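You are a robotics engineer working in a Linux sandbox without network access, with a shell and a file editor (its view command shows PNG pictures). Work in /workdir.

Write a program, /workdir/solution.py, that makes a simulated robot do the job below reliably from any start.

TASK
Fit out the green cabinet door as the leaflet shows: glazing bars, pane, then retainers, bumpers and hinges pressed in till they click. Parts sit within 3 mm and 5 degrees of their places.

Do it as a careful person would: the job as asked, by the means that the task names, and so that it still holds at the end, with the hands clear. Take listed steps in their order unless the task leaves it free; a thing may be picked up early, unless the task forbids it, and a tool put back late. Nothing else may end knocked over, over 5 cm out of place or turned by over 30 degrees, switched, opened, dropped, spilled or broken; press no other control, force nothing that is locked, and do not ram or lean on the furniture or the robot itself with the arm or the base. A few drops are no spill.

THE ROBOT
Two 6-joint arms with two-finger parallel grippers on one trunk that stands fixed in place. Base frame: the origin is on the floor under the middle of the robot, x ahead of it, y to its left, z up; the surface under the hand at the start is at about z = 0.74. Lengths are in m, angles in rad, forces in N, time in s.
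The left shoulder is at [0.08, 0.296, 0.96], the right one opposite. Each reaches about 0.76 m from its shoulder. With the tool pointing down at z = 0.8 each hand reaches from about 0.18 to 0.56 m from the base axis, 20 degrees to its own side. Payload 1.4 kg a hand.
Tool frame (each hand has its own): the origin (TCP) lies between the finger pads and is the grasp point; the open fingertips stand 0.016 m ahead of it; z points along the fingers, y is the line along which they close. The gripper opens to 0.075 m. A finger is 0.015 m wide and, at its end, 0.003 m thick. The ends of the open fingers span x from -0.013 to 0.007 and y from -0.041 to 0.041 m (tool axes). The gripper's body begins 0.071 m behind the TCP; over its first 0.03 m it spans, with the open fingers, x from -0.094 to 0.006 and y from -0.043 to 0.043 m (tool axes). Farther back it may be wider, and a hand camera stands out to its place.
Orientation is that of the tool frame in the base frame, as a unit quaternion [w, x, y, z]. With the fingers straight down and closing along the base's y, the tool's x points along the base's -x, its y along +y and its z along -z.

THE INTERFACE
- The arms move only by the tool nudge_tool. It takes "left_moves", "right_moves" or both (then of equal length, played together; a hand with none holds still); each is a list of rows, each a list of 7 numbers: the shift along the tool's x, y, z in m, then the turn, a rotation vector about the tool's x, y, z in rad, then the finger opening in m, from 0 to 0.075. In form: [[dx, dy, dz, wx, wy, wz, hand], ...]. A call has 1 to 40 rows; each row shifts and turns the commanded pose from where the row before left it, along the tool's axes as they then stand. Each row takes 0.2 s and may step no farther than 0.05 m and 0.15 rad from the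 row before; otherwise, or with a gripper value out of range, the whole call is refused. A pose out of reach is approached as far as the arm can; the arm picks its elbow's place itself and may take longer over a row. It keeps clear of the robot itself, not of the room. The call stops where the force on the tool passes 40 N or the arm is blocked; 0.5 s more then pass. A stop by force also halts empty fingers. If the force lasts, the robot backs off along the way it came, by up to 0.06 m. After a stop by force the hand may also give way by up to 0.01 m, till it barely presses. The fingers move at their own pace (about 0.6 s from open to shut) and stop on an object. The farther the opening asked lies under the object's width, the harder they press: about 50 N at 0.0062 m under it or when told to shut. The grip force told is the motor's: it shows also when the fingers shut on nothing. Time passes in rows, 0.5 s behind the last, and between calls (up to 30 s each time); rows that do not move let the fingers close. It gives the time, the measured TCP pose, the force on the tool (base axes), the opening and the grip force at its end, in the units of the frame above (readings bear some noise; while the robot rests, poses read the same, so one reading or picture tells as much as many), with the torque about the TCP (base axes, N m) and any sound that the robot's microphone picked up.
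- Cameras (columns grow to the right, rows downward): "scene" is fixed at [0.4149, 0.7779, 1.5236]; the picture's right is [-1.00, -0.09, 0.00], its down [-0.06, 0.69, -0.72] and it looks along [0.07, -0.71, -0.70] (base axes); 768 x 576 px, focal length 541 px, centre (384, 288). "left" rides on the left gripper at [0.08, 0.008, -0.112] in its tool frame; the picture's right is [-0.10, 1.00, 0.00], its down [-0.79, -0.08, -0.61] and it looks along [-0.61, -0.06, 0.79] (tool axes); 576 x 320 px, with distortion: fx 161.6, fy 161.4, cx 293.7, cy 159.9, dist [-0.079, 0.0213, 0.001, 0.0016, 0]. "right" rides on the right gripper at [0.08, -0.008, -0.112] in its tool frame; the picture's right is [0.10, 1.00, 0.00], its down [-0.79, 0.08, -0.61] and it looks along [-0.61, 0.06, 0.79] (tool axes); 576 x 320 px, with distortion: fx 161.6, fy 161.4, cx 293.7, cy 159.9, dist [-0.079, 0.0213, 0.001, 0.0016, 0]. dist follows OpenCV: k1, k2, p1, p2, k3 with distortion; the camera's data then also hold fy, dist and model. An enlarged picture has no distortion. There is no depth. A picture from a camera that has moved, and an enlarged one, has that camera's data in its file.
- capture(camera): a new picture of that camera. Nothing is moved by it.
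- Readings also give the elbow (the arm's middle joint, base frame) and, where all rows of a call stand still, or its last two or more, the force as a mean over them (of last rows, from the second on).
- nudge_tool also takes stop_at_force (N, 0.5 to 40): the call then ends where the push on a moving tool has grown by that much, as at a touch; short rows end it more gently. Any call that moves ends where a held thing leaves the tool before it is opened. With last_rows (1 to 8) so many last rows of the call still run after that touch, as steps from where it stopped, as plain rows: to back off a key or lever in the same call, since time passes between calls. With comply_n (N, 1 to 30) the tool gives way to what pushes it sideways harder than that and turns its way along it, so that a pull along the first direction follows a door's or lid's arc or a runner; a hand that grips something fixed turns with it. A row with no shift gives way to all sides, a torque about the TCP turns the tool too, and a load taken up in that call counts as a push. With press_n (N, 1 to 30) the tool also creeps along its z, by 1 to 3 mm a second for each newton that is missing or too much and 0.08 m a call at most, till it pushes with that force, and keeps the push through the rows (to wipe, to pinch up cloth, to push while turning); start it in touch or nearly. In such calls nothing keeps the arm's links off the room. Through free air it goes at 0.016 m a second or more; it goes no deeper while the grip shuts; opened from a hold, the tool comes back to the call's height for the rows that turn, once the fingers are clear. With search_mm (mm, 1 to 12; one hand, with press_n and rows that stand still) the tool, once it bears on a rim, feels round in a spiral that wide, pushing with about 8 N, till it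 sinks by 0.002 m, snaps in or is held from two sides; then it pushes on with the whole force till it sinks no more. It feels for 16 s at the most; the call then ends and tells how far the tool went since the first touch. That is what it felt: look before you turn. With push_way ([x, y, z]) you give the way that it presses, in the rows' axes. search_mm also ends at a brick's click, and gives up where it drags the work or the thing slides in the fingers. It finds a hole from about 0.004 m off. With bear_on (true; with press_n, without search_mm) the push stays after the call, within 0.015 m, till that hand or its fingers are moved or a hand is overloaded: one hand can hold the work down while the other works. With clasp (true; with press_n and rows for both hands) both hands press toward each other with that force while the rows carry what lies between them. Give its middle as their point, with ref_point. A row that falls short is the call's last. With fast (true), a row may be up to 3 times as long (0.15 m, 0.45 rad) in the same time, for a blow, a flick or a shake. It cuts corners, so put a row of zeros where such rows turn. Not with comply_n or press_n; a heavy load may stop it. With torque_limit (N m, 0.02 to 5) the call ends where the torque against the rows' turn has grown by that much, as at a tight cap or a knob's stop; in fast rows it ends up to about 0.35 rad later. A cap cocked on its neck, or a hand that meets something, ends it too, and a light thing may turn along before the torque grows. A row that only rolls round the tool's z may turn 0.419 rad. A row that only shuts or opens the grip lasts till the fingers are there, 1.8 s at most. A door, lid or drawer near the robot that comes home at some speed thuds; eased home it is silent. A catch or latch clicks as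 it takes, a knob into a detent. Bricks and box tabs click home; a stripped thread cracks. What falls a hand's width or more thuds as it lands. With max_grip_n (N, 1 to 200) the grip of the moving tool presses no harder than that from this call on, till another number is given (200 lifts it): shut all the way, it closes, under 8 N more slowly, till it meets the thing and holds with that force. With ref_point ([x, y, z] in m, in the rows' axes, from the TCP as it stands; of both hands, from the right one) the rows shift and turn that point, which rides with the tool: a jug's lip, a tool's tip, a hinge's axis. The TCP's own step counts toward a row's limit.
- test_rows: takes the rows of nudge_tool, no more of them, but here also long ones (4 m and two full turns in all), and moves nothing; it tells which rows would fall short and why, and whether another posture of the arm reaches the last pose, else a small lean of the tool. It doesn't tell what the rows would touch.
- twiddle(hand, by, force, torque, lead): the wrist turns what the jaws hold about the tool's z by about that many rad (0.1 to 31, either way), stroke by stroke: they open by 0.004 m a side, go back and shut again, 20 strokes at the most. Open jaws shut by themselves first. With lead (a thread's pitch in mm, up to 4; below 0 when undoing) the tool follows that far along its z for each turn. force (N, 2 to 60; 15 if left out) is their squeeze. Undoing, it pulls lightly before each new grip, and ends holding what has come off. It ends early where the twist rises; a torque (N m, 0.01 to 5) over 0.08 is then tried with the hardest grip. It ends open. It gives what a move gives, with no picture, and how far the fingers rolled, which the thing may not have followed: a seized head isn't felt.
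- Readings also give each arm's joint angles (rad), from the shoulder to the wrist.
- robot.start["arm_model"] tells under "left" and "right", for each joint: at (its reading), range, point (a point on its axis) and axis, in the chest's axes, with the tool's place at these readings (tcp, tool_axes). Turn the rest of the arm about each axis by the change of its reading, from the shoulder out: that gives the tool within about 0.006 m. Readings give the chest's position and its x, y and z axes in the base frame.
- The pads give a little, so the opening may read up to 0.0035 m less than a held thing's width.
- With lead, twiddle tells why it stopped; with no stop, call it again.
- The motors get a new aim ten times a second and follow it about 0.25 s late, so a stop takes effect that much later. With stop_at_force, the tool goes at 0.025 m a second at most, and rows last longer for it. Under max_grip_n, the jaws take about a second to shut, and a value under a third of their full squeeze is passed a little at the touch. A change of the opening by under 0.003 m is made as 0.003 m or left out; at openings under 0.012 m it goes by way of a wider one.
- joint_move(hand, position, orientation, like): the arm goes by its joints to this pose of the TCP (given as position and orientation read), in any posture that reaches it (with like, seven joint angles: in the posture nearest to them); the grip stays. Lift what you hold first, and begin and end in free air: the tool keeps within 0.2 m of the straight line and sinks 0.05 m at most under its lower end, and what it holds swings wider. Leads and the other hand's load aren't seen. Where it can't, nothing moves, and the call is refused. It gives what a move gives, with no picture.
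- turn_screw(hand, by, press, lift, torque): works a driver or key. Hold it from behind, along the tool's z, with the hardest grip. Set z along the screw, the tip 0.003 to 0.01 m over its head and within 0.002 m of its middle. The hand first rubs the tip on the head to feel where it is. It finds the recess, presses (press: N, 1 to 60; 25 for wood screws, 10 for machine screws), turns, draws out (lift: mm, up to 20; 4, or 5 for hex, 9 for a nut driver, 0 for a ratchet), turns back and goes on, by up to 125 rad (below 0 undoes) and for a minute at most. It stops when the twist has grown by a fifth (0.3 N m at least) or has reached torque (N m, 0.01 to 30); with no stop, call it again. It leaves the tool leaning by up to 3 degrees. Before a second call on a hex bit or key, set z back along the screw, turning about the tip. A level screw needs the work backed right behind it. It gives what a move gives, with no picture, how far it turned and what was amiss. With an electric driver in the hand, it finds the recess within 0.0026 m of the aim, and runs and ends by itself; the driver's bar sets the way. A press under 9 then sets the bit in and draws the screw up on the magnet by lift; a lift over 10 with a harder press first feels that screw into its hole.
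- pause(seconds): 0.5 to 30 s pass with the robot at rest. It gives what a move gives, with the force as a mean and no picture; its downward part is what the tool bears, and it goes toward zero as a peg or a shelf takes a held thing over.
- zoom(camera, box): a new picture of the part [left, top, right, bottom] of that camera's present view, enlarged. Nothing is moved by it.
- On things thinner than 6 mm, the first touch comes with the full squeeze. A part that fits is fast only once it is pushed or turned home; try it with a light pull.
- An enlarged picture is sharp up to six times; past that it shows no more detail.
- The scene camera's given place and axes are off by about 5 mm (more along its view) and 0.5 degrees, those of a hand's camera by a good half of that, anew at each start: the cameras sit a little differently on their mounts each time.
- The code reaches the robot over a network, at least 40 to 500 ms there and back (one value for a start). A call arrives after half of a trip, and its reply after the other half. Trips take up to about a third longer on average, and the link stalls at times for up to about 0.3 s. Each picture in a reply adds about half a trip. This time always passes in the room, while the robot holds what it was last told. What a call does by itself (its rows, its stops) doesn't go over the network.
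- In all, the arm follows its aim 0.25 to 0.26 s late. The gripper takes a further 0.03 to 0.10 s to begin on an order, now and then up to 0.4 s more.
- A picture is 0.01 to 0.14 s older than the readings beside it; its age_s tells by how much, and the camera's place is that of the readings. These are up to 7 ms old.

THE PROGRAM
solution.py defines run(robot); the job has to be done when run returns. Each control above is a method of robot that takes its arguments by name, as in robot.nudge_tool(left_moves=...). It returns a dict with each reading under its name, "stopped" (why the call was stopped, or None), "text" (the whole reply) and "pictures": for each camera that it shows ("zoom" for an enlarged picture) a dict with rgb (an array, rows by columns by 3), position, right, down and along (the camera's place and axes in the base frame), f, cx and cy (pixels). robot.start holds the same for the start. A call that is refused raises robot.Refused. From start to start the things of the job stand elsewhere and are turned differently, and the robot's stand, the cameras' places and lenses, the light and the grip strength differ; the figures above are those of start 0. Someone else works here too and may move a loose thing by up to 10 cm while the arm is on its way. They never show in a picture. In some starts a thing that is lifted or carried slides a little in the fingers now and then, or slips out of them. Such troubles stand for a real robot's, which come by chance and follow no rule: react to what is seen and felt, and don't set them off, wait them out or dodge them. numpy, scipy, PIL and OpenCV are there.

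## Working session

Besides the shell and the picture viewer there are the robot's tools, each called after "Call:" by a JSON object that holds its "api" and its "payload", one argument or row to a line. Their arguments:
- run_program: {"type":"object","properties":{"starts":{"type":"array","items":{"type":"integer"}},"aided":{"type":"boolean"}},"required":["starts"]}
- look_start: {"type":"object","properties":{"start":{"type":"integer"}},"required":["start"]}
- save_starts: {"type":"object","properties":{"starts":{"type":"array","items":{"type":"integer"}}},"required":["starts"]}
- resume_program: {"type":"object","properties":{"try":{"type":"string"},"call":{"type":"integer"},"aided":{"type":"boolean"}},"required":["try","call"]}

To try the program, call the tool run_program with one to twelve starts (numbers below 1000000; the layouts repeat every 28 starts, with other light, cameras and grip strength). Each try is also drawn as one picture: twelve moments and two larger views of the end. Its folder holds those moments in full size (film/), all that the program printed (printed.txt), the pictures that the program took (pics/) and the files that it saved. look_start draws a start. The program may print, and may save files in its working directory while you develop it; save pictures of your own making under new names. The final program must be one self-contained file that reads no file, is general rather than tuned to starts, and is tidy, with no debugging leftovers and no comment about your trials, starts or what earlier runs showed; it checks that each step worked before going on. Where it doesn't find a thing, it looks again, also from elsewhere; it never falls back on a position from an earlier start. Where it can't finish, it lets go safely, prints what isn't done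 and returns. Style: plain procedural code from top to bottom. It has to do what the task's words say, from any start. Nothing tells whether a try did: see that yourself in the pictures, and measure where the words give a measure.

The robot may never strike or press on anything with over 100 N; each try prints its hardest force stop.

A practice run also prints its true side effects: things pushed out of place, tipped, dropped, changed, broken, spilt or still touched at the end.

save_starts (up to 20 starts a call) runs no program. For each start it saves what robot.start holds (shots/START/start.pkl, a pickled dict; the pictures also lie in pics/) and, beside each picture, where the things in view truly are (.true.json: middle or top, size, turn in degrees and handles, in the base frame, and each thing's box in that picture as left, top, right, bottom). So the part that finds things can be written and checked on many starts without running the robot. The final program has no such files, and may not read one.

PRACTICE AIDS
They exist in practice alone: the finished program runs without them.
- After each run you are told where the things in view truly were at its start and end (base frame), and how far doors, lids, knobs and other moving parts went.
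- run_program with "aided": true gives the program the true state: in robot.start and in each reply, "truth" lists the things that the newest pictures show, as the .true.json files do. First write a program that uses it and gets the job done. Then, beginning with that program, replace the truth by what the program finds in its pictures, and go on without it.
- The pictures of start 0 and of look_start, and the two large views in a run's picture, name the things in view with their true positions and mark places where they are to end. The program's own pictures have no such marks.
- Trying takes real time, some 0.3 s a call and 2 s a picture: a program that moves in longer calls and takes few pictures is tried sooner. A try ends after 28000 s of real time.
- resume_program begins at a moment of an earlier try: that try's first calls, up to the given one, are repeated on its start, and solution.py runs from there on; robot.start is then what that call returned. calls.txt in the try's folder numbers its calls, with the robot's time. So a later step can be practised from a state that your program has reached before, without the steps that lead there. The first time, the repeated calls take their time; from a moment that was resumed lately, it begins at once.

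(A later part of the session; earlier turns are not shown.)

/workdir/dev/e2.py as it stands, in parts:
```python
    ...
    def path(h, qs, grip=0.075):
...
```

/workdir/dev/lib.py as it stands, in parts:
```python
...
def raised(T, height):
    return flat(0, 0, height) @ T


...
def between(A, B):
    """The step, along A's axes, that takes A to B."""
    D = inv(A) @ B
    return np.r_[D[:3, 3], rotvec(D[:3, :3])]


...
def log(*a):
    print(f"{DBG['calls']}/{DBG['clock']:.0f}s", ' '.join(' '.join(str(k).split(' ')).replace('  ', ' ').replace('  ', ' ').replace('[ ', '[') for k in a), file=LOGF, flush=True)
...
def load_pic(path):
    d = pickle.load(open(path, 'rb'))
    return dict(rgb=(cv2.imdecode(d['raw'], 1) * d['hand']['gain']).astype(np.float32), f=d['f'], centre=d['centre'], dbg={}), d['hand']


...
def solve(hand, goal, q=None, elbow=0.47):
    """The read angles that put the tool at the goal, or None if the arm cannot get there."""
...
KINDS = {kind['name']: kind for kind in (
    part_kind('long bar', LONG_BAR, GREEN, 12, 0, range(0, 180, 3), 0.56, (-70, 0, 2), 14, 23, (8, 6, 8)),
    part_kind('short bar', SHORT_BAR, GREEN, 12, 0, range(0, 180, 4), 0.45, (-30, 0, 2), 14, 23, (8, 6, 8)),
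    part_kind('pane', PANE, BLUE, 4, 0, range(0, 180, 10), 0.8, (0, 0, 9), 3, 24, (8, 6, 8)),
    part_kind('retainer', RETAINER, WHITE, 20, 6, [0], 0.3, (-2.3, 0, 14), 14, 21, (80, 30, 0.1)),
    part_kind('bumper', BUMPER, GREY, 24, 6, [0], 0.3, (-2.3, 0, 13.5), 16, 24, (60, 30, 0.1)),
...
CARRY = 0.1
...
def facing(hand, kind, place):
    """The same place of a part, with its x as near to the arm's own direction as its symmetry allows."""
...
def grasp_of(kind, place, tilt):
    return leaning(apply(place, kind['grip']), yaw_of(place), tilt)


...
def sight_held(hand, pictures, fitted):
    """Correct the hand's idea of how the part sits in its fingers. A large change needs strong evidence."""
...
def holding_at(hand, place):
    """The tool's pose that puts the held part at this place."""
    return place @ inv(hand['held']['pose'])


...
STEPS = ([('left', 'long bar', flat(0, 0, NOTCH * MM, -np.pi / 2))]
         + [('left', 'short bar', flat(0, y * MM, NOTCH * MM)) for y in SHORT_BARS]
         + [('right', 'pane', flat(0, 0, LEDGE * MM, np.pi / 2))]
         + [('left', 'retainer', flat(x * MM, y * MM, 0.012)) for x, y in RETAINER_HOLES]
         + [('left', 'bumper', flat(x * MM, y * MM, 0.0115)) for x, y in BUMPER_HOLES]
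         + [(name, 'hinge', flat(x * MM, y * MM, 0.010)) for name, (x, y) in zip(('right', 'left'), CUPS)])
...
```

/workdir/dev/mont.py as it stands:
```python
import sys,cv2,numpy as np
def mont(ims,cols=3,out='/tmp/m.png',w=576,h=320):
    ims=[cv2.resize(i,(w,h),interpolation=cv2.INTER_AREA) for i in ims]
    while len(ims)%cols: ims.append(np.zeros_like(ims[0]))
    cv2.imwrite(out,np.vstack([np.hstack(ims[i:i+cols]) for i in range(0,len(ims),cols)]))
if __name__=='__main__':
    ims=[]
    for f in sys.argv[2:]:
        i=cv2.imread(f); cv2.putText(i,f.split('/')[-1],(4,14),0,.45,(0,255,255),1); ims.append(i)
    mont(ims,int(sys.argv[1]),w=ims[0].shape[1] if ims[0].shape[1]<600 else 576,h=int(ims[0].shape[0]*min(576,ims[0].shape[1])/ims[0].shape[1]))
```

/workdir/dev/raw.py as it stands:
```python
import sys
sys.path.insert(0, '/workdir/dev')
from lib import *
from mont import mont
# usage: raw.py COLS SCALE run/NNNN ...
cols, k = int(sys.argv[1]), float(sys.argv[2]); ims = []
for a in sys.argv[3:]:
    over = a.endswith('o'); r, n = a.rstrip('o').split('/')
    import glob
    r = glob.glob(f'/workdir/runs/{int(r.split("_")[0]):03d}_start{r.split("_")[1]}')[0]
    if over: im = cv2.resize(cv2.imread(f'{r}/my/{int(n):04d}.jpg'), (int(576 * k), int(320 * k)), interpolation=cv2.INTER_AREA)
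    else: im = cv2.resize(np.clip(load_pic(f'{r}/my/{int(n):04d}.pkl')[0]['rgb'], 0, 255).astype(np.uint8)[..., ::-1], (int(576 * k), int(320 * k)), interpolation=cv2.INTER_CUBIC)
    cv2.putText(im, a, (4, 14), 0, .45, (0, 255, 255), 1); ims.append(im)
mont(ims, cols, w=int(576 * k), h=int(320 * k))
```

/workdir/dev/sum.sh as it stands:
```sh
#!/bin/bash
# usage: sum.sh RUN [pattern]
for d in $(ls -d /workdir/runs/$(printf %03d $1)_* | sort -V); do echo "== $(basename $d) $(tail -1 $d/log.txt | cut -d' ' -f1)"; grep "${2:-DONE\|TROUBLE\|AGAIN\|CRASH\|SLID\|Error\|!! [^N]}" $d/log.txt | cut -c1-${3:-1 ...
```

Call:
{"api": "run_program", "payload": {
  "starts": [6,7,8,9,10,11,12,13],
  "aided": true
}}

```text
start 6: the program ran to its end; ended at 999 s after 705 calls; force stops 0; side effects: none; picture: runs/026_start6/film.png
truly, at the start (base frame, m): long glazing bar middle [0.491, 0.185, 0.746], turned 0.0 degrees; short glazing bar middle [0.485, 0.25, 0.746], turned -94.0 degrees; short glazing bar middle [0.501, 0.3, 0.746], turned -86.0 degrees; clear pane middle [0.536, -0.375, 0.757], turned -15.0 degrees; glass retainer middle [0.401, 0.411, 0.758], turned -80.0 degrees; glass retainer middle [0.452, 0.42, 0.758], turned -80.0 degrees; glass retainer middle [0.503, 0.429, 0.758], turned -80.0 degrees; glass retainer middle [0.41, 0.363, 0.758], turned -80.0 degrees; stem bumper middle [0.461, 0.373, 0.757], turned -80.0 degrees; stem bumper middle [0.512, 0.382, 0.757], turned -80.0 degrees; cup hinge middle [0.7, 0.268, 0.78], turned -76.0 degrees; cup hinge middle [0.657, 0.357, 0.78], turned -106.0 degrees; green door frame middle [0.535, -0.05, 0.751], turned -90.0 degrees; fittings block middle [0.457, 0.396, 0.748], turned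 -80.0 degrees
truly, at the end (base frame, m): long glazing bar middle [0.535, -0.049, 0.751], turned -90.0 degrees; short glazing bar middle [0.534, -0.09, 0.751], turned -90.0 degrees; short glazing bar middle [0.535, -0.009, 0.751], turned -90.0 degrees; clear pane middle [0.534, -0.05, 0.774], turned 90.0 degrees; glass retainer middle [0.534, -0.186, 0.765], turned -142.0 degrees; glass retainer middle [0.534, 0.088, 0.765], turned -120.0 degrees; glass retainer middle [0.447, -0.05, 0.765], turned -136.0 degrees; glass retainer middle [0.621, -0.049, 0.765], turned -116.0 degrees; stem bumper middle [0.429, -0.205, 0.763], turned -141.0 degrees; stem bumper middle [0.429, 0.105, 0.763], turned -116.0 degrees; cup hinge middle [0.642, 0.061, 0.79], turned -90.0 degrees; cup hinge middle [0.642, -0.159, 0.79], turned -90.0 degrees; fittings block middle [0.453, 0.396, 0.748], turned -79.0 degrees

start 7: the program ran to its end; ended at 1187 s after 701 calls; force stops 0; side effects: none; picture: runs/026_start7/film.png
truly, at the start (base frame, m): long glazing bar middle [0.498, 0.176, 0.746], turned 2.0 degrees; short glazing bar middle [0.507, 0.228, 0.746], turned -77.0 degrees; short glazing bar middle [0.47, 0.292, 0.746], turned -87.0 degrees; clear pane middle [0.654, -0.369, 0.757], turned 16.0 degrees; glass retainer middle [0.351, 0.417, 0.758], turned -101.0 degrees; glass retainer middle [0.402, 0.407, 0.758], turned -101.0 degrees; glass retainer middle [0.453, 0.397, 0.758], turned -101.0 degrees; glass retainer middle [0.342, 0.37, 0.758], turned -101.0 degrees; stem bumper middle [0.393, 0.36, 0.757], turned -101.0 degrees; stem bumper middle [0.444, 0.35, 0.757], turned -101.0 degrees; cup hinge middle [0.684, 0.263, 0.78],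 turned -68.0 degrees; cup hinge middle [0.681, 0.395, 0.78], turned -78.0 degrees; fittings block middle [0.397, 0.383, 0.748], turned -101.0 degrees; green door frame middle [0.535, -0.05, 0.751], turned -90.0 degrees
truly, at the end (base frame, m): long glazing bar middle [0.534, -0.049, 0.751], turned -90.0 degrees; short glazing bar middle [0.534, -0.008, 0.751], turned -90.0 degrees; short glazing bar middle [0.534, -0.091, 0.751], turned -90.0 degrees; clear pane middle [0.533, -0.05, 0.774], turned 90.0 degrees; glass retainer middle [0.621, -0.049, 0.765], turned -151.0 degrees; glass retainer middle [0.534, 0.088, 0.765], turned -141.0 degrees; glass retainer middle [0.447, -0.049, 0.765], turned -156.0 degrees; glass retainer middle [0.534, -0.186, 0.765], turned -157.0 degrees; stem bumper middle [0.429, -0.204, 0.763], turned -163.0 degrees; cup hinge middle [0.641, 0.061, 0.79], turned -90.0 degrees; cup hinge middle [0.641, -0.159, 0.79], turned -90.0 degrees; fittings block middle [0.395, 0.382, 0.748], turned -101.0 degrees

start 8: the program ran to its end; ended at 1395 s after 872 calls; force stops 0; side effects: none; picture: runs/026_start8/film.png
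truly, at the start (base frame, m): long glazing bar middle [0.538, 0.179, 0.746], turned 1.0 degrees; short glazing bar middle [0.498, 0.254, 0.746], turned -86.0 degrees; short glazing bar middle [0.482, 0.306, 0.746], turned -93.0 degrees; clear pane middle [0.536, -0.371, 0.757], turned -12.0 degrees; glass retainer middle [0.459, 0.408, 0.758], turned -90.0 degrees; glass retainer middle [0.511, 0.408, 0.758], turned -90.0 degrees; glass retainer middle [0.563, 0.408, 0.758], turned -90.0 degrees; glass retainer middle [0.459, 0.36, 0.758], turned -90.0 degrees; stem bumper middle [0.511, 0.36, 0.757], turned -90.0 degrees; stem bumper middle [0.563, 0.36, 0.757], turned -90.0 degrees; cup hinge middle [0.669, 0.266, 0.78], turned -112.0 degrees; cup hinge middle [0.626, 0.366, 0.78], turned -101.0 degrees; green door frame middle [0.535, -0.05, 0.751], turned -90.0 degrees; fittings block middle [0.511, 0.384, 0.748], turned -90.0 degrees
truly, at the end (base frame, m): long glazing bar middle [0.534, -0.049, 0.751], turned -90.0 degrees; short glazing bar middle [0.534, -0.008, 0.751], turned -90.0 degrees; short glazing bar middle [0.534, -0.09, 0.751], turned -90.0 degrees; clear pane middle [0.535, -0.05, 0.774], turned 90.0 degrees; glass retainer middle [0.621, -0.049, 0.765], turned -136.0 degrees; glass retainer middle [0.534, 0.088, 0.765], turned -127.0 degrees; glass retainer middle [0.447, -0.049, 0.765], turned -143.0 degrees; glass retainer middle [0.534, -0.186, 0.765], turned -144.0 degrees; stem bumper middle [0.429, -0.204, 0.763], turned -151.0 degrees; stem bumper middle [0.429, 0.106, 0.763], turned -123.0 degrees; cup hinge middle [0.641, 0.061, 0.79], turned -90.0 degrees; cup hinge middle [0.641, -0.159, 0.79], turned -90.0 degrees; fittings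 block middle [0.507, 0.384, 0.748], turned -88.0 degrees

start 9: the program ran to its end; ended at 1042 s after 674 calls; force stops 0; side effects: none; picture: runs/026_start9/film.png
truly, at the start (base frame, m): long glazing bar middle [0.508, 0.186, 0.746], turned -6.0 degrees; short glazing bar middle [0.502, 0.243, 0.746], turned -83.0 degrees; short glazing bar middle [0.505, 0.287, 0.746], turned -90.0 degrees; clear pane middle [0.532, -0.401, 0.757], turned 16.0 degrees; glass retainer middle [0.448, 0.393, 0.758], turned -77.0 degrees; glass retainer middle [0.499, 0.404, 0.758], turned -77.0 degrees; glass retainer middle [0.55, 0.416, 0.758], turned -77.0 degrees; glass retainer middle [0.458, 0.346, 0.758], turned -77.0 degrees; stem bumper middle [0.509, 0.358, 0.757], turned -77.0 degrees; stem bumper middle [0.56, 0.369, 0.757], turned -77.0 degrees; cup hinge middle [0.634, 0.258, 0.78], turned -97.0 degrees; cup hinge middle [0.696, 0.376, 0.78], turned -110.0 degrees; green door frame middle [0.535, -0.05, 0.751], turned -90.0 degrees; fittings block middle [0.504, 0.381, 0.748], turned -77.0 degrees
truly, at the end (base frame, m): long glazing bar middle [0.534, -0.05, 0.751], turned -90.0 degrees; short glazing bar middle [0.534, -0.009, 0.751], turned -90.0 degrees; short glazing bar middle [0.535, -0.091, 0.751], turned -90.0 degrees; clear pane middle [0.534, -0.05, 0.774], turned 90.0 degrees; glass retainer middle [0.534, -0.187, 0.765], turned -136.0 degrees; glass retainer middle [0.534, 0.087, 0.765], turned -115.0 degrees; glass retainer middle [0.447, -0.05, 0.765], turned -131.0 degrees; glass retainer middle [0.621, -0.05, 0.765], turned -115.0 degrees; stem bumper middle [0.429, -0.205, 0.763], turned -136.0 degrees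; stem bumper middle [0.429, 0.105, 0.763], turned -112.0 degrees; cup hinge middle [0.641, -0.16, 0.79], turned -90.0 degrees; cup hinge middle [0.641, 0.06, 0.79], turned -90.0 degrees; fittings block middle [0.5, 0.379, 0.748], turned -78.0 degrees

start 10: the program ran to its end; ended at 978 s after 609 calls; force stops 0; side effects: none; picture: runs/026_start10/film.png
truly, at the start (base frame, m): long glazing bar middle [0.493, 0.182, 0.746], turned -3.0 degrees; short glazing bar middle [0.604, 0.236, 0.746], turned -94.0 degrees; short glazing bar middle [0.517, 0.291, 0.746], turned -96.0 degrees; clear pane middle [0.465, -0.407, 0.757], turned -1.0 degrees; glass retainer middle [0.388, 0.431, 0.758], turned -107.0 degrees; glass retainer middle [0.438, 0.416, 0.758], turned -107.0 degrees; glass retainer middle [0.488, 0.401, 0.758], turned -107.0 degrees; glass retainer middle [0.374, 0.386, 0.758], turned -107.0 degrees; stem bumper middle [0.424, 0.37, 0.757], turned -107.0 degrees; stem bumper middle [0.474, 0.355, 0.757], turned -107.0 degrees; cup hinge middle [0.726, 0.227, 0.78], turned -107.0 degrees; cup hinge middle [0.594, 0.411, 0.78], turned -72.0 degrees; green door frame middle [0.535, -0.05, 0.751], turned -90.0 degrees; fittings block middle [0.431, 0.393, 0.748], turned -107.0 degrees
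truly, at the end (base frame, m): long glazing bar middle [0.534, -0.049, 0.751], turned -90.0 degrees; short glazing bar middle [0.534, -0.008, 0.751], turned -90.0 degrees; short glazing bar middle [0.534, -0.09, 0.751], turned -90.0 degrees; clear pane middle [0.534, -0.05, 0.774], turned 90.0 degrees; glass retainer middle [0.621, -0.049, 0.765], turned -161.0 degrees; glass retainer middle [0.534, 0.088, 0.765], turned -146.0 degrees; glass retainer middle [0.447, -0.049, 0.765], turned -157.0 degrees; glass retainer middle [0.534, -0.186, 0.765], turned -168.0 degrees; stem bumper middle [0.429, -0.204, 0.763], turned -171.0 degrees; stem bumper middle [0.429, 0.106, 0.763], turned -144.0 degrees; cup hinge middle [0.642, 0.061, 0.79], turned -90.0 degrees; cup hinge middle [0.642, -0.159, 0.79], turned -90.0 degrees; fittings block middle [0.426, 0.393, 0.748], turned -107.0 degrees

start 11: the program ran to its end; ended at 1479 s after 930 calls; force stops 0; side effects: none; picture: runs/026_start11/film.png
truly, at the start (base frame, m): long glazing bar middle [0.409, 0.208, 0.746], turned 2.0 degrees; short glazing bar middle [0.546, 0.169, 0.746], turned -88.0 degrees; short glazing bar middle [0.474, 0.291, 0.746], turned -101.0 degrees; clear pane middle [0.496, -0.365, 0.757], turned 14.0 degrees; glass retainer middle [0.414, 0.412, 0.758], turned -89.0 degrees; glass retainer middle [0.466, 0.413, 0.758], turned -89.0 degrees; glass retainer middle [0.518, 0.413, 0.758], turned -89.0 degrees; glass retainer middle [0.415, 0.364, 0.758], turned -89.0 degrees; stem bumper middle [0.467, 0.365, 0.757], turned -89.0 degrees; stem bumper middle [0.518, 0.365, 0.757], turned -89.0 degrees; cup hinge middle [0.653, 0.265, 0.78], turned -96.0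 degrees; cup hinge middle [0.662, 0.363, 0.78], turned -123.0 degrees; green door frame middle [0.535, -0.05, 0.751], turned -90.0 degrees; fittings block middle [0.466, 0.389, 0.748], turned -89.0 degrees
truly, at the end (base frame, m): long glazing bar middle [0.534, -0.05, 0.751], turned -90.0 degrees; short glazing bar middle [0.534, -0.009, 0.751], turned -90.0 degrees; short glazing bar middle [0.535, -0.091, 0.751], turned -90.0 degrees; clear pane middle [0.534, -0.05, 0.774], turned 90.0 degrees; glass retainer middle [0.535, -0.187, 0.765], turned -153.0 degrees; glass retainer middle [0.534, 0.087, 0.765], turned -128.0 degrees; glass retainer middle [0.447, -0.05, 0.765], turned -144.0 degrees; glass retainer middle [0.621, -0.049, 0.765], turned -130.0 degrees; stem bumper middle [0.43, -0.205, 0.763], turned -150.0 degrees; stem bumper middle [0.429, 0.105, 0.763], turned -124.0 degrees; cup hinge middle [0.497, -0.007, 0.778], turned -113.0 degrees; cup hinge middle [0.4, 0.003, 0.763], turned -71.0 degrees; green door frame middle [0.534, -0.05, 0.751], turned -90.0 degrees; fittings block middle [0.463, 0.389, 0.748], turned -89.0 degrees
Stopped: the hinge could not be fitted. Not done: hinge, hinge.

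start 12: the program ran to its end; ended at 1404 s after 1023 calls; force stops 0; side effects: cup hinge1 is still touched; picture: runs/026_start12/film.png
truly, at the start (base frame, m): long glazing bar middle [0.52, 0.194, 0.746], turned 4.0 degrees; short glazing bar middle [0.51, 0.247, 0.746], turned -82.0 degrees; short glazing bar middle [0.497, 0.317, 0.746], turned -107.0 degrees; clear pane middle [0.43, -0.381, 0.757], turned 22.0 degrees; glass retainer middle [0.451, 0.433, 0.758], turned -90.0 degrees; glass retainer middle [0.503, 0.433, 0.758], turned -90.0 degrees; glass retainer middle [0.555, 0.433, 0.758], turned -90.0 degrees; glass retainer middle [0.451, 0.385, 0.758], turned -90.0 degrees; stem bumper middle [0.503, 0.385, 0.757], turned -90.0 degrees; stem bumper middle [0.555, 0.385, 0.757], turned -90.0 degrees; cup hinge middle [0.702, 0.256, 0.78], turned -106.0 degrees; cup hinge middle [0.674, 0.364, 0.78], turned -85.0 degrees; green door frame middle [0.535, -0.05, 0.751], turned -90.0 degrees; fittings block middle [0.503, 0.409, 0.748], turned -90.0 degrees
truly, at the end (base frame, m): long glazing bar middle [0.463, -0.059, 0.856], turned -114.0 degrees; short glazing bar middle [0.479, -0.024, 0.842], turned -114.0 degrees; short glazing bar middle [0.447, -0.094, 0.869], turned -114.0 degrees; clear pane middle [0.458, -0.048, 0.876], turned 66.0 degrees; glass retainer middle [0.538, -0.076, 0.899], turned -166.0 degrees; glass retainer middle [0.513, 0.064, 0.822], turned -151.0 degrees; glass retainer middle [0.382, -0.031, 0.837], turned -164.0 degrees; glass retainer middle [0.407, -0.171, 0.914], turned -166.0 degrees; stem bumper middle [0.426, 0.107, 0.777], turned -146.0 degrees; cup hinge middle [0.702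, 0.256, 0.78], turned -106.0 degrees; cup hinge middle [0.508, -0.165, 0.966], turned -115.0 degrees; green door frame middle [0.463, -0.059, 0.856], turned -114.0 degrees; fittings block middle [0.5, 0.408, 0.748], turned -91.0 degrees; leaflet middle [0.863, -0.103, 0.873], turned -101.0 degrees
Stopped: the hinge could not be fitted. Not done: hinge, hinge.

start 13: the program ran to its end; ended at 1199 s after 724 calls; force stops 0; side effects: none; picture: runs/026_start13/film.png
truly, at the start (base frame, m): long glazing bar middle [0.564, 0.176, 0.746], turned 3.0 degrees; short glazing bar middle [0.381, 0.236, 0.746], turned -81.0 degrees; short glazing bar middle [0.502, 0.288, 0.746], turned -85.0 degrees; clear pane middle [0.504, -0.356, 0.757], turned 5.0 degrees; glass retainer middle [0.394, 0.434, 0.758], turned -112.0 degrees; glass retainer middle [0.442, 0.415, 0.758], turned -112.0 degrees; glass retainer middle [0.49, 0.396, 0.758], turned -112.0 degrees; glass retainer middle [0.376, 0.389, 0.758], turned -112.0 degrees; stem bumper middle [0.424, 0.37, 0.757], turned -112.0 degrees; stem bumper middle [0.473, 0.351, 0.757], turned -112.0 degrees; cup hinge middle [0.745, 0.23, 0.78], turned -113.0 degrees; cup hinge middle [0.632, 0.32, 0.78], turned -110.0 degrees; fittings block middle [0.433, 0.392, 0.748], turned -112.0 degrees; green door frame middle [0.535, -0.05, 0.751], turned -90.0 degrees
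truly, at the end (base frame, m): long glazing bar middle [0.536, -0.05, 0.751], turned -90.0 degrees; short glazing bar middle [0.536, -0.091, 0.751], turned -90.0 degrees; short glazing bar middle [0.535, -0.009, 0.751], turned -90.0 degrees; clear pane middle [0.535, -0.051, 0.774], turned 90.0 degrees; glass retainer middle [0.623, -0.05, 0.765], turned -169.0 degrees; glass retainer middle [0.536, 0.087, 0.765], turned -153.0 degrees; glass retainer middle [0.449, -0.05, 0.765], turned -162.0 degrees; glass retainer middle [0.536, -0.187, 0.765], turned -173.0 degrees; stem bumper middle [0.431, -0.205, 0.763], turned -176.0 degrees; stem bumper middle [0.431, 0.105, 0.763], turned -149.0 degrees; cup hinge middle [0.643, 0.06, 0.79], turned -90.0 degrees; cup hinge middle [0.643, -0.16, 0.79], turned -90.0 degrees; fittings block middle [0.43, 0.393, 0.748], turned -111.0 degrees
```

```bash
cd /workdir; dev/sum.sh 26 "TROUBLE\|AGAIN\|CRASH\|SLID\|Error\|thud\|force on\|reach" 200
```

```text
== 026_start6 705/999s
104/155s TROUBLE the short bar is no longer where it was [('zing bar', [0.535, -0.05, 0.751], -90.0, 0), ('zing bar', [0.431, 0.228, 0.746], -94.0, 0), ('zing bar', [0.501, 0.3, 0.746], -86.0, 0)]
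538/768s AGAIN
596/839s TROUBLE the fingers would not settle round the hinge [('up hinge', [0.7, 0.268, 0.78], -76.0, 0), ('up hinge', [0.657, 0.357, 0.78], -106.0, 0)]
652/921s SLID
== 026_start7 701/1187s
567/958s TROUBLE the fingers would not settle round the hinge [('up hinge', [0.684, 0.263, 0.78], -68.0, 0), ('up hinge', [0.681, 0.395, 0.78], -78.0, 0)]
596/1006s TROUBLE the fingers would not settle round the hinge [('up hinge', [0.684, 0.263, 0.78], -68.0, 0), ('up hinge', [0.681, 0.395, 0.78], -78.0, 0)]
== 026_start8 872/1394s
208/316s AGAIN
356/536s AGAIN
372/564s AGAIN
388/592s AGAIN
404/620s AGAIN
419/647s AGAIN
419/647s TROUBLE the pane would not go in [('ear pane', [0.54, -0.043, 0.779], 90.0, 2)]
649/1033s TROUBLE a pose is out of reach [('m bumper', [0.507, 0.36, 0.858], -88.0, 1), ('m bumper', [0.56, 0.361, 0.757], -88.0, 0)]
834/1333s TROUBLE the fingers would not settle round the hinge [('up hinge', [0.669, 0.266, 0.78], -112.0, 0), ('up hinge', [0.641, -0.159, 0.79], -90.0, 0)]
== 026_start9 674/1042s
107/173s TROUBLE the short bar is no longer where it was [('zing bar', [0.534, -0.049, 0.751], -90.0, 0), ('zing bar', [0.502, 0.243, 0.746], -83.0, 0), ('zing bar', [0.477, 0.297, 0.746], -90.0, 0)]
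542/837s TROUBLE the fingers would not settle round the hinge [('up hinge', [0.634, 0.258, 0.78], -97.0, 0), ('up hinge', [0.696, 0.376, 0.78], -110.0, 0)]
== 026_start10 609/978s
259/403s AGAIN
== 026_start11 
623/1016s AGAIN
678/1092s AGAIN
733/1168s AGAIN
788/1243s AGAIN
842/1318s AGAIN
842/1318s TROUBLE the hinge would not go in [('up hinge', [0.643, -0.159, 0.791], -90.0, 3), ('up hinge', [0.662, 0.363, 0.78], -123.0, 0)]
889/1407s TROUBLE the hinge is no longer where it was [('up hinge', [0.497, -0.007, 0.778], -113.0, 93), ('up hinge', [0.4, 0.003, 0.763], -71.0, 123)]
898/1426s TROUBLE no hinge was found [('up hinge', [0.497, -0.007, 0.778], -113.0, 93), ('up hinge', [0.4, 0.003, 0.763], -71.0, 123)]
906/1439s TROUBLE no hinge was found [('up hinge', [0.497, -0.007, 0.778], -113.0, 93), ('up hinge', [0.4, 0.003, 0.763], -71.0, 123)]
914/1452s TROUBLE no hinge was found [('up hinge', [0.497, -0.007, 0.778], -113.0, 93), ('up hinge', [0.4, 0.003, 0.763], -71.0, 123)]
922/1465s TROUBLE no hinge was found [('up hinge', [0.497, -0.007, 0.778], -113.0, 93), ('up hinge', [0.4, 0.003, 0.763], -71.0, 123)]
930/1478s TROUBLE no hinge was found [('up hinge', [0.497, -0.007, 0.778], -113.0, 93), ('up hinge', [0.4, 0.003, 0.763], -71.0, 123)]
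930/1478s CRASH Traceback (most recent call last):
== 026_start12 
186/265s AGAIN
252/346s AGAIN
315/422s AGAIN
318/423s SLID
785/1108s AGAIN
840/1174s AGAIN
895/1239s AGAIN
950/1304s AGAIN
1005/1370s AGAIN
1005/1370s TROUBLE the hinge would not go in [('up hinge', [0.702, 0.256, 0.78], -106.0, 0), ('up hinge', [0.643, -0.159, 0.79], -90.0, 0)]
1008/1376s TROUBLE the right arm was stopped [('up hinge', [0.702, 0.256, 0.78], -106.0, 0), ('up hinge', [0.523, -0.138, 0.99], -107.0, 35)]
1011/1382s TROUBLE the right arm was stopped [('up hinge', [0.702, 0.256, 0.78], -106.0, 0), ('up hinge', [0.517, -0.149, 0.981], -110.0, 33)]
1014/1388s TROUBLE the right arm was stopped [('up hinge', [0.702, 0.256, 0.78], -106.0, 0), ('up hinge', [0.513, -0.156, 0.975], -112.0, 32)]
1017/1393s TROUBLE the right arm was stopped [('up hinge', [0.702, 0.256, 0.78], -106.0, 0), ('up hinge', [0.51, -0.161, 0.97], -113.0, 30)]
1020/1399s TROUBLE the right arm was stopped [('up hinge', [0.702, 0.256, 0.78], -106.0, 0), ('up hinge', [0.507, -0.162, 0.97], -114.0, 30)]
1023/1404s TROUBLE the right arm was stopped [('up hinge', [0.702, 0.256, 0.78], -106.0, 0), ('up hinge', [0.508, -0.163, 0.968], -115.0, 30)]
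1023/1404s CRASH Traceback (most recent call last):
== 026_start13 724/1199s
610/1004s TROUBLE the fingers would not settle round the hinge [('up hinge', [0.745, 0.23, 0.78], -113.0, 0), ('up hinge', [0.632, 0.32, 0.78], -110.0, 0)]
```

```bash
cd /workdir && for s in "11 545 640" "12 700 800"; do set -- $s; echo == $1; awk -F/ -v a=$2 -v b=$3 '$1>=a && $1<=b' runs/026_start$1/log.txt | grep -v "  door\|hover" | cut -c1-150 | head -34; done; grep -n "snap" runs/026_start12/log.txt | tail -2
```

```text
== 11
548/906s STAGED [-104.6 67.9 22. ] -105 69 62 y-90 t0
550/911s PICK right hinge [-104.6 67.9 22. ] yaw 0 tilt 38
556/920s  part 0.84 87 [-104.4 68.6 23.3] [0.3 0.7 1.3 -0. 1.3 -1.1] 0.81
559/924s  part 0.79 83 [-104.7 68.2 23.4] [-0.3 -0.4 0.1 0.5 0.4 1. ] 0.75
561/929s  grasp miss [1. 0.6 1.9]
562/930s  width 0.0174 58.7 [38.8 -0.3 49.4]
565/933s  held 0.06 7 [-0.4 -0.2 -0.2 -1.2 0.9 -0.1] slid 0.19 24 [-7.2 -0.7 0. -0. 71.7 -1.7]
565/933s  up [-110.2 64.8 155.4] 1 truth -110 65 129 y-90 t1
567/939s CHECKPOINT carried10 567
570/941s  held 0.0 0 [0. 0. 0. 0. 0. 0.] slid 0.0 0 [-0.5 0.5 1.1 1.4 23.2 0.3]
570/941s  at [4.2 3.2 36.4 10.3 -15.7 0.8] truth 112 -106 62 y-90 t1 est [110.7 -107.2 86.1] 1
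576/951s  work [0. 0.] [6.8 3.7 36.3] 113 -105 62 y-90 t1
578/954s  work [0. 0.] [7. 3.6 36.4] 114 -105 62 y-90 t1
580/957s  work [-0.7 -0.3] [6.4 3.4 36.6] 113 -106 62 y-88 t0
582/959s  work [-0.9 -0.5] [3.4 1.4 36.7] 111 -108 62 y-90 t1
584/962s  work [-1.1 -0.6] [-0.9 -1.2 34.6] 107 -110 60 y-91 t1
586/965s  work [-0. -0.] [-1.7 -1. 26.2] 107 -110 52 y-90 t1
588/967s  work [-0. -0.] [-1.5 -1. 26. ] 107 -110 51 y-90 t0
590/970s  work [0.7 0.2] [-1.1 -1. 25.8] 107 -110 52 y-90 t1
592/973s  work [1. 0.2] [-1.5 -0.7 26. ] 107 -109 52 y-91 t1
594/976s  work [1.2 0.3] [-1.2 -0.6 26. ] 107 -109 52 y-90 t1
596/978s  work [1.5 0.4] [-0.6 -0.6 25.8] 107 -109 51 y-89 t1
598/981s  work [1.7 0.4] [-0. -0.6 25.7] 108 -109 52 y-90 t1
600/984s  work [1.9 0.5] [-0.4 -0.6 25.9] 108 -109 52 y-90 t1
602/986s  work [-0.7 0.2] [-0.4 -0.6 25.8] 108 -109 51 y-90 t1
604/989s  work [-1. 0.3] [-0.6 -0.6 25.8] 108 -109 51 y-89 t1
606/992s  work [-1.2 0.3] [-1. -0.2 25.9] 107 -109 52 y-90 t1
608/995s  work [-1.5 0.4] [-0.5 -0.5 25.9] 108 -109 52 y-91 t2
610/997s  work [-1.7 0.4] [-1. -0.4 26. ] 107 -109 51 y-90 t2
612/1000s  work [-1.9 0.5] [-1.1 -0.2 26.3] 108 -109 52 y-89 t1
614/1003s  work [0.3 0.7] [-0.2 -0.5 25.7] 108 -109 52 y-90 t2
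616/1006s  work [0.5 0.9] [-0.5 -0.5 25.7] 108 -109 52 y-91 t2
618/1008s  work [0.6 1.1] [-0.5 -0.4 25.9] 108 -109 51 y-90 t1
620/1011s  work [0.7 1.3] [-0.8 -0.2 25.9] 108 -109 51 y-89 t2
== 12
700/994s  held 0.51 67 [-1.4 0. -0.4 1.1 4.4 -0.3] slid 0.56 77 [-1.6 0. -0.1 0.5 -32.3 0.7]
700/994s  at [-4.1 1. 7.4 8.7 6. -5.2] truth -109 71 68 y-90 t1 est [-109.2 70.7 69.2] 1
709/1009s STAGED [-104.4 70.4 22. ] -104 71 62 y-90 t0
711/1014s PICK right hinge [-104.4 70.4 22. ] yaw 0 tilt 36
717/1023s  part 0.84 82 [-104.1 70.5 24.2] [0.4 0.2 2.2 -0. 1.7 3.7] 0.79
720/1025s  part 0.81 100 [-104.4 70.1 24. ] [-0.4 -0.4 -0.1 0.2 1.9 -1.4] 0.78
724/1032s  grasp miss [1.9 -0.4 0.1]
725/1034s  width 0.0173 53.6 [37.3 0.9 48.6]
728/1037s  held 0.17 20 [-0.2 -0.6 -0. -8.7 0.3 6.7] slid 0.29 43 [-11.5 -0.2 4.9 -7.2 167. 4.9]
728/1037s  up [-107.2 69.1 159. ] 1 truth -106 67 136 y-90 t2
730/1042s CHECKPOINT carried10 730
733/1044s  held 0.1 12 [-0.1 -0.4 -0.1 -5.3 -0.1 4. ] slid 0.06 6 [0.2 0.3 1.7 0.4 38.9 0.5]
733/1044s  at [-1.8 -1.6 33.8 1.1 1.9 -6. ] truth 106 -112 62 y-90 t1 est [105.3 -111.6 83.5] 0
738/1052s  work [0. 0.] [3.8 -0.5 33.7] 110 -111 62 y-90 t1
740/1055s  work [0. 0.] [4.2 -0.8 33.9] 111 -111 62 y-90 t1
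742/1057s  work [-0.7 0.1] [4.2 -1.1 34.1] 111 -111 62 y-88 t1
744/1059s  work [-1. 0.2] [3.3 -0.6 33.9] 110 -111 62 y-90 t1
746/1062s  work [-1.2 0.2] [-0.5 -0.2 31.8] 109 -110 62 y-91 t1
747/1064s  !! None ['heard: snap']
748/1064s  work [-0. 0.] [-1.8 -0. 22.5] 107 -110 50 y-90 t0
750/1066s  work [-0. 0.] [-1.5 0. 22.5] 107 -110 50 y-90 t0
752/1068s  work [0.7 -0. ] [-0.9 -0. 22.3] 107 -110 50 y-90 t0
754/1071s  work [1. -0.] [-0.7 -0.2 22.1] 107 -110 50 y-90 t0
756/1073s  work [1.2 -0. ] [-0.4 -0.3 22. ] 107 -110 50 y-90 t0
758/1076s  work [1.5 -0. ] [-0.1 -0.4 21.8] 108 -109 50 y-90 t0
760/1078s  work [1.7 -0. ] [-0.1 -0.4 21.8] 108 -109 50 y-90 t0
762/1080s  work [2. -0.] [-0.4 -0.5 21.9] 108 -109 50 y-90 t0
764/1082s  work [-0.7 0.2] [-0.6 -0.4 22. ] 108 -109 50 y-90 t0
766/1085s  work [-1. 0.2] [-0.4 -0.3 22. ] 108 -109 50 y-90 t0
768/1087s  work [-1.2 0.3] [-0.3 -0.4 21.8] 108 -109 50 y-90 t0
770/1090s  work [-1.5 0.3] [-0.7 -0.6 22. ] 108 -109 50 y-90 t0
772/1092s  work [-1.7 0.4] [-0.5 -0.5 22. ] 108 -109 50 y-90 t0
774/1094s  work [-1.9 0.5] [-0.5 -0.3 22.1] 108 -109 50 y-90 t0
776/1096s  work [0.1 0.7] [-0.5 -0.4 22. ] 108 -109 50 y-90 t0
545:671/953s  !! None ['heard: snap']
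588:747/1064s  !! None ['heard: snap']
```

```bash
cd /workdir && cat > dev/slides.py <<'EOF'
import re,glob,sys,numpy as np
for r in sys.argv[1].split(','):
  for f in sorted(glob.glob('/workdir/runs/%03d_*/log.txt'%int(r))):
    prev=''; seen=False
    for l in open(f):
        if 'PICK' in l: kind=' '.join(l.split('PICK')[1].split('[')[0].split()); seen=False
        if ' held ' in l: prev=l
        if 'SLID' in l: print(f[14:25],kind,'SLID',prev.strip()[:150])
        if (' up [' in l or ' at [' in l) and 'truth None' not in l:
            t=np.array(l.split('truth')[1].split()[:3],float); e=np.array(re.findall(r'\[([^\]]*)\]',l)[-1].split(),float)
            tilt=float(l.split('truth')[1].split()[4][1:]); et=float(l.split(']')[-1].split()[0])
            if (np.linalg.norm(e-t)>(12 if ' up [' in l else 4) or abs(tilt-et)>4) and not seen:
                seen=' at [' in l; print(f[14:25],kind,l.split()[0],l.split()[1],'err',(e-t).round(),'tilt',et,tilt,'shares',prev.split()[2],prev.split('slid')[1].split()[0])
EOF
python3 dev/slides.py 21,26; python3 dev/raw.py 3 0.9 26_11/565o 26_11/569 26_11/570o 26_12/728o 26_12/700o 26_12/733o
```

```text
021_start1/ left retainer 389/609s at err [ 2. -4.  2.] tilt 0.0 0.0 shares 0.71 0.72
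021_start2/ left bumper 480/771s at err [ 3. -2. -2.] tilt 1.0 2.0 shares 0.99 0.99
021_start3/ right hinge SLID 574/986s  held 0.55 77 [-3.3 0. -1.2 -2.3 9.3 1.9] slid 0.88 112 [1.7 0. -4.2 -0.4 -18.6 3. ]
021_start4/ left bumper 609/810s at err [ 4. -3. -3.] tilt 1.0 0.0 shares 0.99 1.0
021_start5/ left retainer 319/558s at err [ 4. -2.  1.] tilt 1.0 1.0 shares 0.35 0.36
021_start5/ left bumper 499/861s at err [ 4. -2. -2.] tilt 0.0 1.0 shares 0.99 0.99
021_start6/ left long bar 69/103s up err [96.  1.  0.] tilt 0.0 0.0 shares 0.44 0.48
021_start6/ left long bar 74/111s at err [  1. -96.   5.] tilt 3.0 3.0 shares 0.73 0.74
021_start6/ left long bar SLID 129/175s  held 0.41 63 [0.3 -0. 0.3 0. -1.1 -3.7] slid 0.67 116 [-1. -0.8 -3.2 -0.2 109.2 -10.6]
026_start11 right hinge 565/933s up err [-0. -0. 26.] tilt 1.0 1.0 shares 0.06 0.19
026_start11 right hinge 570/941s at err [-1. -1. 24.] tilt 1.0 1.0 shares 0.0 0.0
026_start12 left short bar 120/181s up err [-1.  1. 12.] tilt 1.0 13.0 shares 0.23 0.49
026_start12 left short bar 125/190s at err [ 1.  0. 11.] tilt 5.0 6.0 shares 0.2 0.4
026_start12 left short bar SLID 318/423s  held 0.26 31 [-0.3 -0.2 -0. -1.3 -0. 3.8] slid 0.8 111 [-1.2 -0.3 -3.4 -1.8 2. 2.4]
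026_start12 right hinge 728/1037s up err [-1.  2. 23.] tilt 1.0 2.0 shares 0.17 0.29
026_start12 right hinge 733/1044s at err [-1.  0. 22.] tilt 0.0 1.0 shares 0.1 0.06
026_start6/ right hinge SLID 652/921s  held 0.09 11 [-0.4 -0.1 -0.1 -0.7 1. 0.2] slid 0.91 109 [3.7 0.2 -8.5 2.4 -39.8 -1.4]
026_start8/ right pane 342/509s at err [ 0. -2.  5.] tilt 1.0 1.0 shares 0.37 0.55
```

View /tmp/m.png

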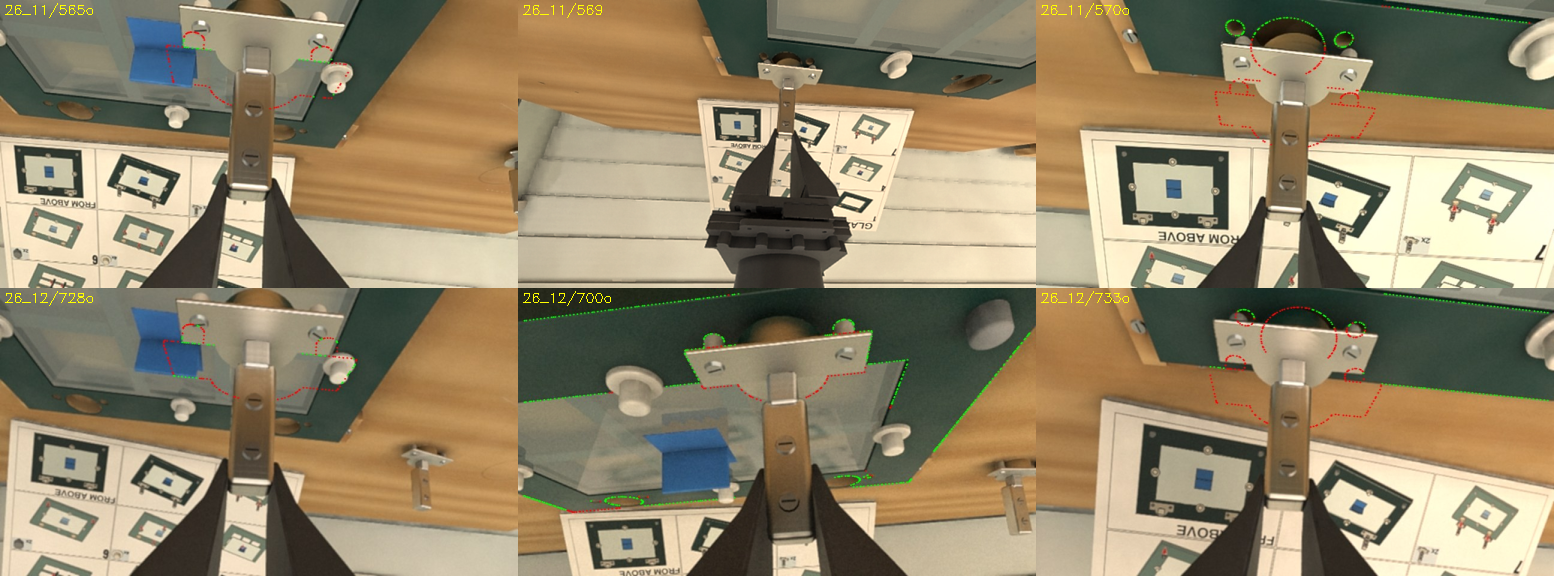

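```bash
cd /workdir && for s in "7 540 625" "13 585 625"; do set -- $s; echo == $1; awk -F/ -v a=$2 -v b=$3 '$1>=a && $1<=b' runs/026_start$1/log.txt | grep "PICK\|miss\|hover\|width" | cut -c1-110; done; echo == 8;  awk -F/ '$1>=325 && $1<=374' runs/026_start8/log.txt | cut -c1-170;  awk -F/ '$1>=630 && $1<=672' runs/026_start8/log.txt | grep "PICK\|TROUB\| up\|DONE" | cut -c1-130
```

```text
== 7
541/917s PICK left hinge [142.6 444.9 0.3] yaw 12 tilt 43
545/926s  hover [1.5 4.6 -19.6 11.5 -0.9 5.9]
547/929s  hover [-0.9 5.5 11.9 -10.9 -5.7 2.9]
551/935s  grasp miss [1.3 0.1 3. ]
552/936s  hover [0.5 -9.6 -11. -0.8 -0. -1.1]
557/944s  grasp miss [4.1 0.2 5.6]
558/945s  hover [0. -12.6 19.8 -9.1 0.2 -0.4]
561/949s  grasp miss [2.4 -0.7 9.5]
567/958s  grasp miss [2.6 0.1 9.8]
573/969s PICK left hinge [141.9 448.9 0.3] yaw 12 tilt 43
579/981s  grasp miss [2.8 -0.1 5.5]
580/982s  hover [0.6 -14.1 9.6 -12.4 -2.3 0.4]
585/990s  grasp miss [3.2 -0.2 7.2]
590/997s  grasp miss [3.8 -0.4 9.4]
591/998s  hover [0.7 -5.5 -3.5 11.5 1.6 4.7]
596/1006s  grasp miss [0.6 -0.4 6.6]
602/1016s PICK left hinge [143.6 448.7 0.3] yaw 13 tilt 43
604/1022s  hover [0.8 5.6 -16.1 15. -0.7 3.5]
606/1025s  hover [-0. -3.1 13.6 -9.3 -1.1 5.8]
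608/1028s  grasp miss [-0.4 0.2 0.5]
609/1030s  width 0.0173 58.1 [39.5 -0.4 46.6]
615/1043s  hover [-3.9 -5.6 1.3 -17.5 2.1 -9.5]
== 13
585/968s  hover [-1. 0.6 14.3 -7.7 -3. -2.2]
591/977s  grasp miss [2.2 2.1 4.1]
597/986s  grasp miss [0.9 0. 2.7]
598/987s  hover [1.7 -11.7 -7.7 -9.1 1.2 3.1]
604/996s  grasp miss [4.2 2.1 6.7]
605/997s  hover [-0.9 3.2 -8.2 13.6 0.4 2.3]
610/1004s  grasp miss [0.9 -0.3 7.9]
616/1014s PICK left hinge [96.5 372.1 0.3] yaw -21 tilt 31
620/1022s  hover [2.2 5.3 7.1 -10.6 -1.4 -6.8]
625/1029s  grasp miss [2.3 1.5 2.1]
== 8
327/486s  part 1.0 293 [0.6 -326.1 -0.7] [0.1 -1. 0.8 -5. -0.1 -3.5] 0.99
329/488s  part 1.0 322 [0.9 -324.5 -0.6] [0. 1.6 0.2 -5.4 -1. 3. ] 0.99
332/494s  grasp miss [0.4 -0.2 -0.4]
333/495s  width 0.0028 49.7 [10.7 0.2 22.8]
336/498s  held 0.92 242 [0.2 0.1 0.2 -1.1 -1. -0.3] slid 0.92 239 [0.2 0.1 0.2 -1.2 -1.4 -0.3]
336/498s  up [-6. -323.1 106.2] 2 truth -7 -320 105 y-12 t2
338/502s  travel lead [-4.2 -32.9 12.1 -34.6 -8.5 -6.4]
339/507s CHECKPOINT carried3 339
340/509s  hover [0.4 -12.5 -24.9 2.8 -2.9 4.7]
342/509s  door 0.97 512 [-0.1 -0.8 -0.8 -2.8 0.9 2.8]
342/509s  held 0.37 110 [-2.8 1.8 -1.5 17.1 -4.8 -7.9] slid 0.55 169 [3.5 -1.6 -7.4 -7.6 -11.8 -2.9]
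342/509s  at [-1.4 4.3 17. -10.9 -5.8 5.5] truth -5 0 46 y90 t1 est [-4.5 -1.5 51. ] 1
347/520s  landed [4.2 -6.1 8.4] [3.5 -6.1 12.1] [4.2 -7.4 6.9] [3.4 -7.4 10.7]
348/522s  drawn [-0.6 1.4 5.8] [-1.6 1.5 12.2] [-0.6 -0.2 8.4] [-1.6 -0.1 14.9]
349/524s  drawn [-0.9 2.1 4.5] [-1.8 2.2 10.4] [-0.9 0.7 8.8] [-1.9 0.8 14.7]
350/526s  drawn [-1.3 2.8 4.6] [-2.4 2.9 9.9] [-1.4 1.3 8.9] [-2.4 1.4 14.2]
351/528s  level [-2.2 1.9 5.7] [-2.9 2. 4.5] [-2.2 0.7 3.9] [-2.9 0.7 2.7]
352/530s  level [-1.5 2.2 5.9] [-1.9 2.3 5.3] [-1.5 1.6 4.4] [-1.9 1.6 3.7]
353/532s  level [-1.4 3.4 5.1] [-2.4 3.4 3.6] [-1.4 1.8 3.2] [-2.4 1.8 1.7]
354/534s  level [-1.3 2.4 5.7] [-2. 2.4 4.1] [-1.3 1.3 3.5] [-2. 1.3 1.9]
356/536s  door 0.96 320 [0. -0.2 1.2 2.1 -1.7 -0.7]
356/536s  seen [-1. 0.8 6. ] [-1.3 0.8 5. ] [-1. 0.4 4.8] [-1.3 0.4 3.8] -1 0 34 y90 t0
356/536s AGAIN
357/538s  hover [-2.3 -12.5 2.6 0.1 -6.5 -4.6]
359/538s  door 0.99 465 [-0.5 0.2 -2.3 -1.9 4.1 -0.3]
359/538s  held 0.4 116 [-2.8 1.6 -1.5 16.2 -1.1 -2.5] slid 0.46 134 [0.2 0.2 -4.6 -1.7 -6.6 1.4]
359/538s  at [3.5 -1.8 23.1 -27.1 -13.5 -3.6] truth 1 4 52 y90 t2 est [1.3 3.3 57. ] 2
363/548s  landed [4.7 -8.7 6.7] [4.2 -8.6 12.2] [4.7 -9.5 7.6] [4.2 -9.4 13.1]
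364/550s  drawn [-0.7 -0. 4.2] [-1. 0.1 10.9] [-0.8 -0.2 9.4] [-1.1 -0.1 16. ]
365/552s  drawn [-0.9 0.3 3.8] [-1.2 0.5 10.3] [-1. 0.1 8.9] [-1.3 0.2 15.4]
366/554s  drawn [-1.5 2.8 4. ] [-1.8 2.9 8.7] [-1.5 2.3 8.6] [-1.9 2.4 13.3]
367/556s  level [-2.4 1.9 5.3] [-2.8 1.9 3.9] [-2.4 1.3 3.4] [-2.8 1.3 2. ]
368/558s  level [-2.2 2.2 5.8] [-2.4 2.2 4.5] [-2.2 1.9 4. ] [-2.4 1.9 2.7]
369/560s  level [-1.9 3.8 4.8] [-3.1 3.8 2.7] [-1.9 1.9 2.7] [-3.1 1.9 0.6]
370/562s  level [-1.6 2.1 4.8] [-2.4 2.1 4.1] [-1.6 0.9 3.6] [-2.4 0.9 2.8]
372/564s  door 0.95 340 [0.5 -0.4 1.6 1.9 -2.3 0. ]
372/564s  seen [-0.5 -0.9 5.5] [-0.6 -0.9 5. ] [-0.5 -1.1 4.8] [-0.6 -1.1 4.3] 1 1 34 y90 t0
372/564s AGAIN
373/566s  hover [-1.6 -4.7 17.7 -10.4 -1.9 -5. ]
632/1006s DONE retainer -88 1 25 y-143 t0
635/1011s PICK left bumper [-30. 410.5 6. ] yaw 8 tilt 39
648/1031s  up [-29.8 410.8 117.8] 2 truth -29 410 118 y-88 t1
649/1033s TROUBLE a pose is out of reach [('m bumper', [0.507, 0.36, 0.858], -88.0, 1), ('m bumper', [0.56, 0.361, 0.757], -88.0, 
661/1055s PICK left bumper [-25.3 411.2 5.9] yaw 8 tilt 39
```

```bash
cd /workdir && cat > /tmp/a.py <<'EOF'
import sys,glob,re; sys.path.insert(0,'/workdir/dev')
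from lib import *
p,h=load_pic('runs/026_start8/my/0648.pkl'); fitted=[]
k=KINDS['bumper']; t=facing(h,k,STEPS[8][2])
def show(tag):
    for z in (0.1,0.05,0.02,0):
        g=holding_at(h,raised(t,z)); q=solve(h,g,elbow=0.2); print(tag,z,None if q is None else np.degrees(q).round(),np.degrees(np.arccos(-g[2,2])).round(1))
show('before'); sight_held(h,[p],fitted); show('after')
print(between(h['held']['grasped'],h['held']['pose'])*1e3, np.degrees(h['limits']).round().T)
q=solve(h,raised(grasp_of(k,t,np.radians(39)),CARRY),h['at'],0.2); print(np.degrees(q).round())
EOF
python3 /tmp/a.py;  awk -F/ '$1>=635 && $1<=649' runs/026_start8/log.txt | cut -c1-150
```

```text
before 0.1 [53. 63. 36. 43. 88.  0.] 39.0
before 0.05 [53. 64. 46. 33. 88.  0.] 39.0
before 0.02 [53. 66. 49. 28. 88.  0.] 39.0
before 0 [53. 68. 50. 25. 88.  0.] 39.0
after 0.1 [52. 68. 27. 50. 88.  0.] 37.4
after 0.05 [52. 67. 40. 37. 88.  0.] 37.4
after 0.02 [52. 68. 44. 32. 88.  0.] 37.4
after 0 [52. 70. 45. 29. 88.  0.] 37.4
[  0.7  -0.3   0.5   1.8 -28.6  -0. ] [[-148.  -88.    2.  -88.    2. -118.]
 [ 173.  118.  175.   88.  178.  118.]]
[53. 62. 39. 42. 88.  0.]
635/1011s  part 1.0 34 [-30. 410.5 6. ] [1.2 -0.8 0. 0. 0. -0. ] 0.94
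635/1011s  part 0.84 27 [21.7 412.5 6. ] [0.9 -0.8 -0. 0. 0. -0. ] 0.68
635/1011s PICK left bumper [-30. 410.5 6. ] yaw 8 tilt 39
639/1020s  hover [-2.5 1.7 -11.9 7.3 -0.2 -1.3]
640/1020s  part 1.0 94 [-29.7 411.2 6.3] [0.4 0.6 0.3 0.6 0.5 0. ] 0.98
641/1022s  hover [-2.8 -6.5 7. -12.8 -1.1 0.4]
642/1022s  part 0.92 95 [-29.4 411.2 6.8] [0.3 -0.1 0.5 0.5 -0. 0. ] 0.84
644/1026s  grasp miss [2.1 -0.1 1.6]
645/1028s  width 0.0144 49.8 [15.4 0. 27.3]
648/1031s  held 0.87 74 [0.7 -0.3 0.5 1.8 -28.6 -0. ] slid 0.98 81 [-0.7 -0.1 1.2 5. -48.2 -0. ]
648/1031s  up [-29.8 410.8 117.8] 2 truth -29 410 118 y-88 t1
649/1033s TROUBLE a pose is out of reach [('m bumper', [0.507, 0.36, 0.858], -88.0, 1), ('m bumper', [0.56, 0.361, 0.757], -88.0, 0)]
```

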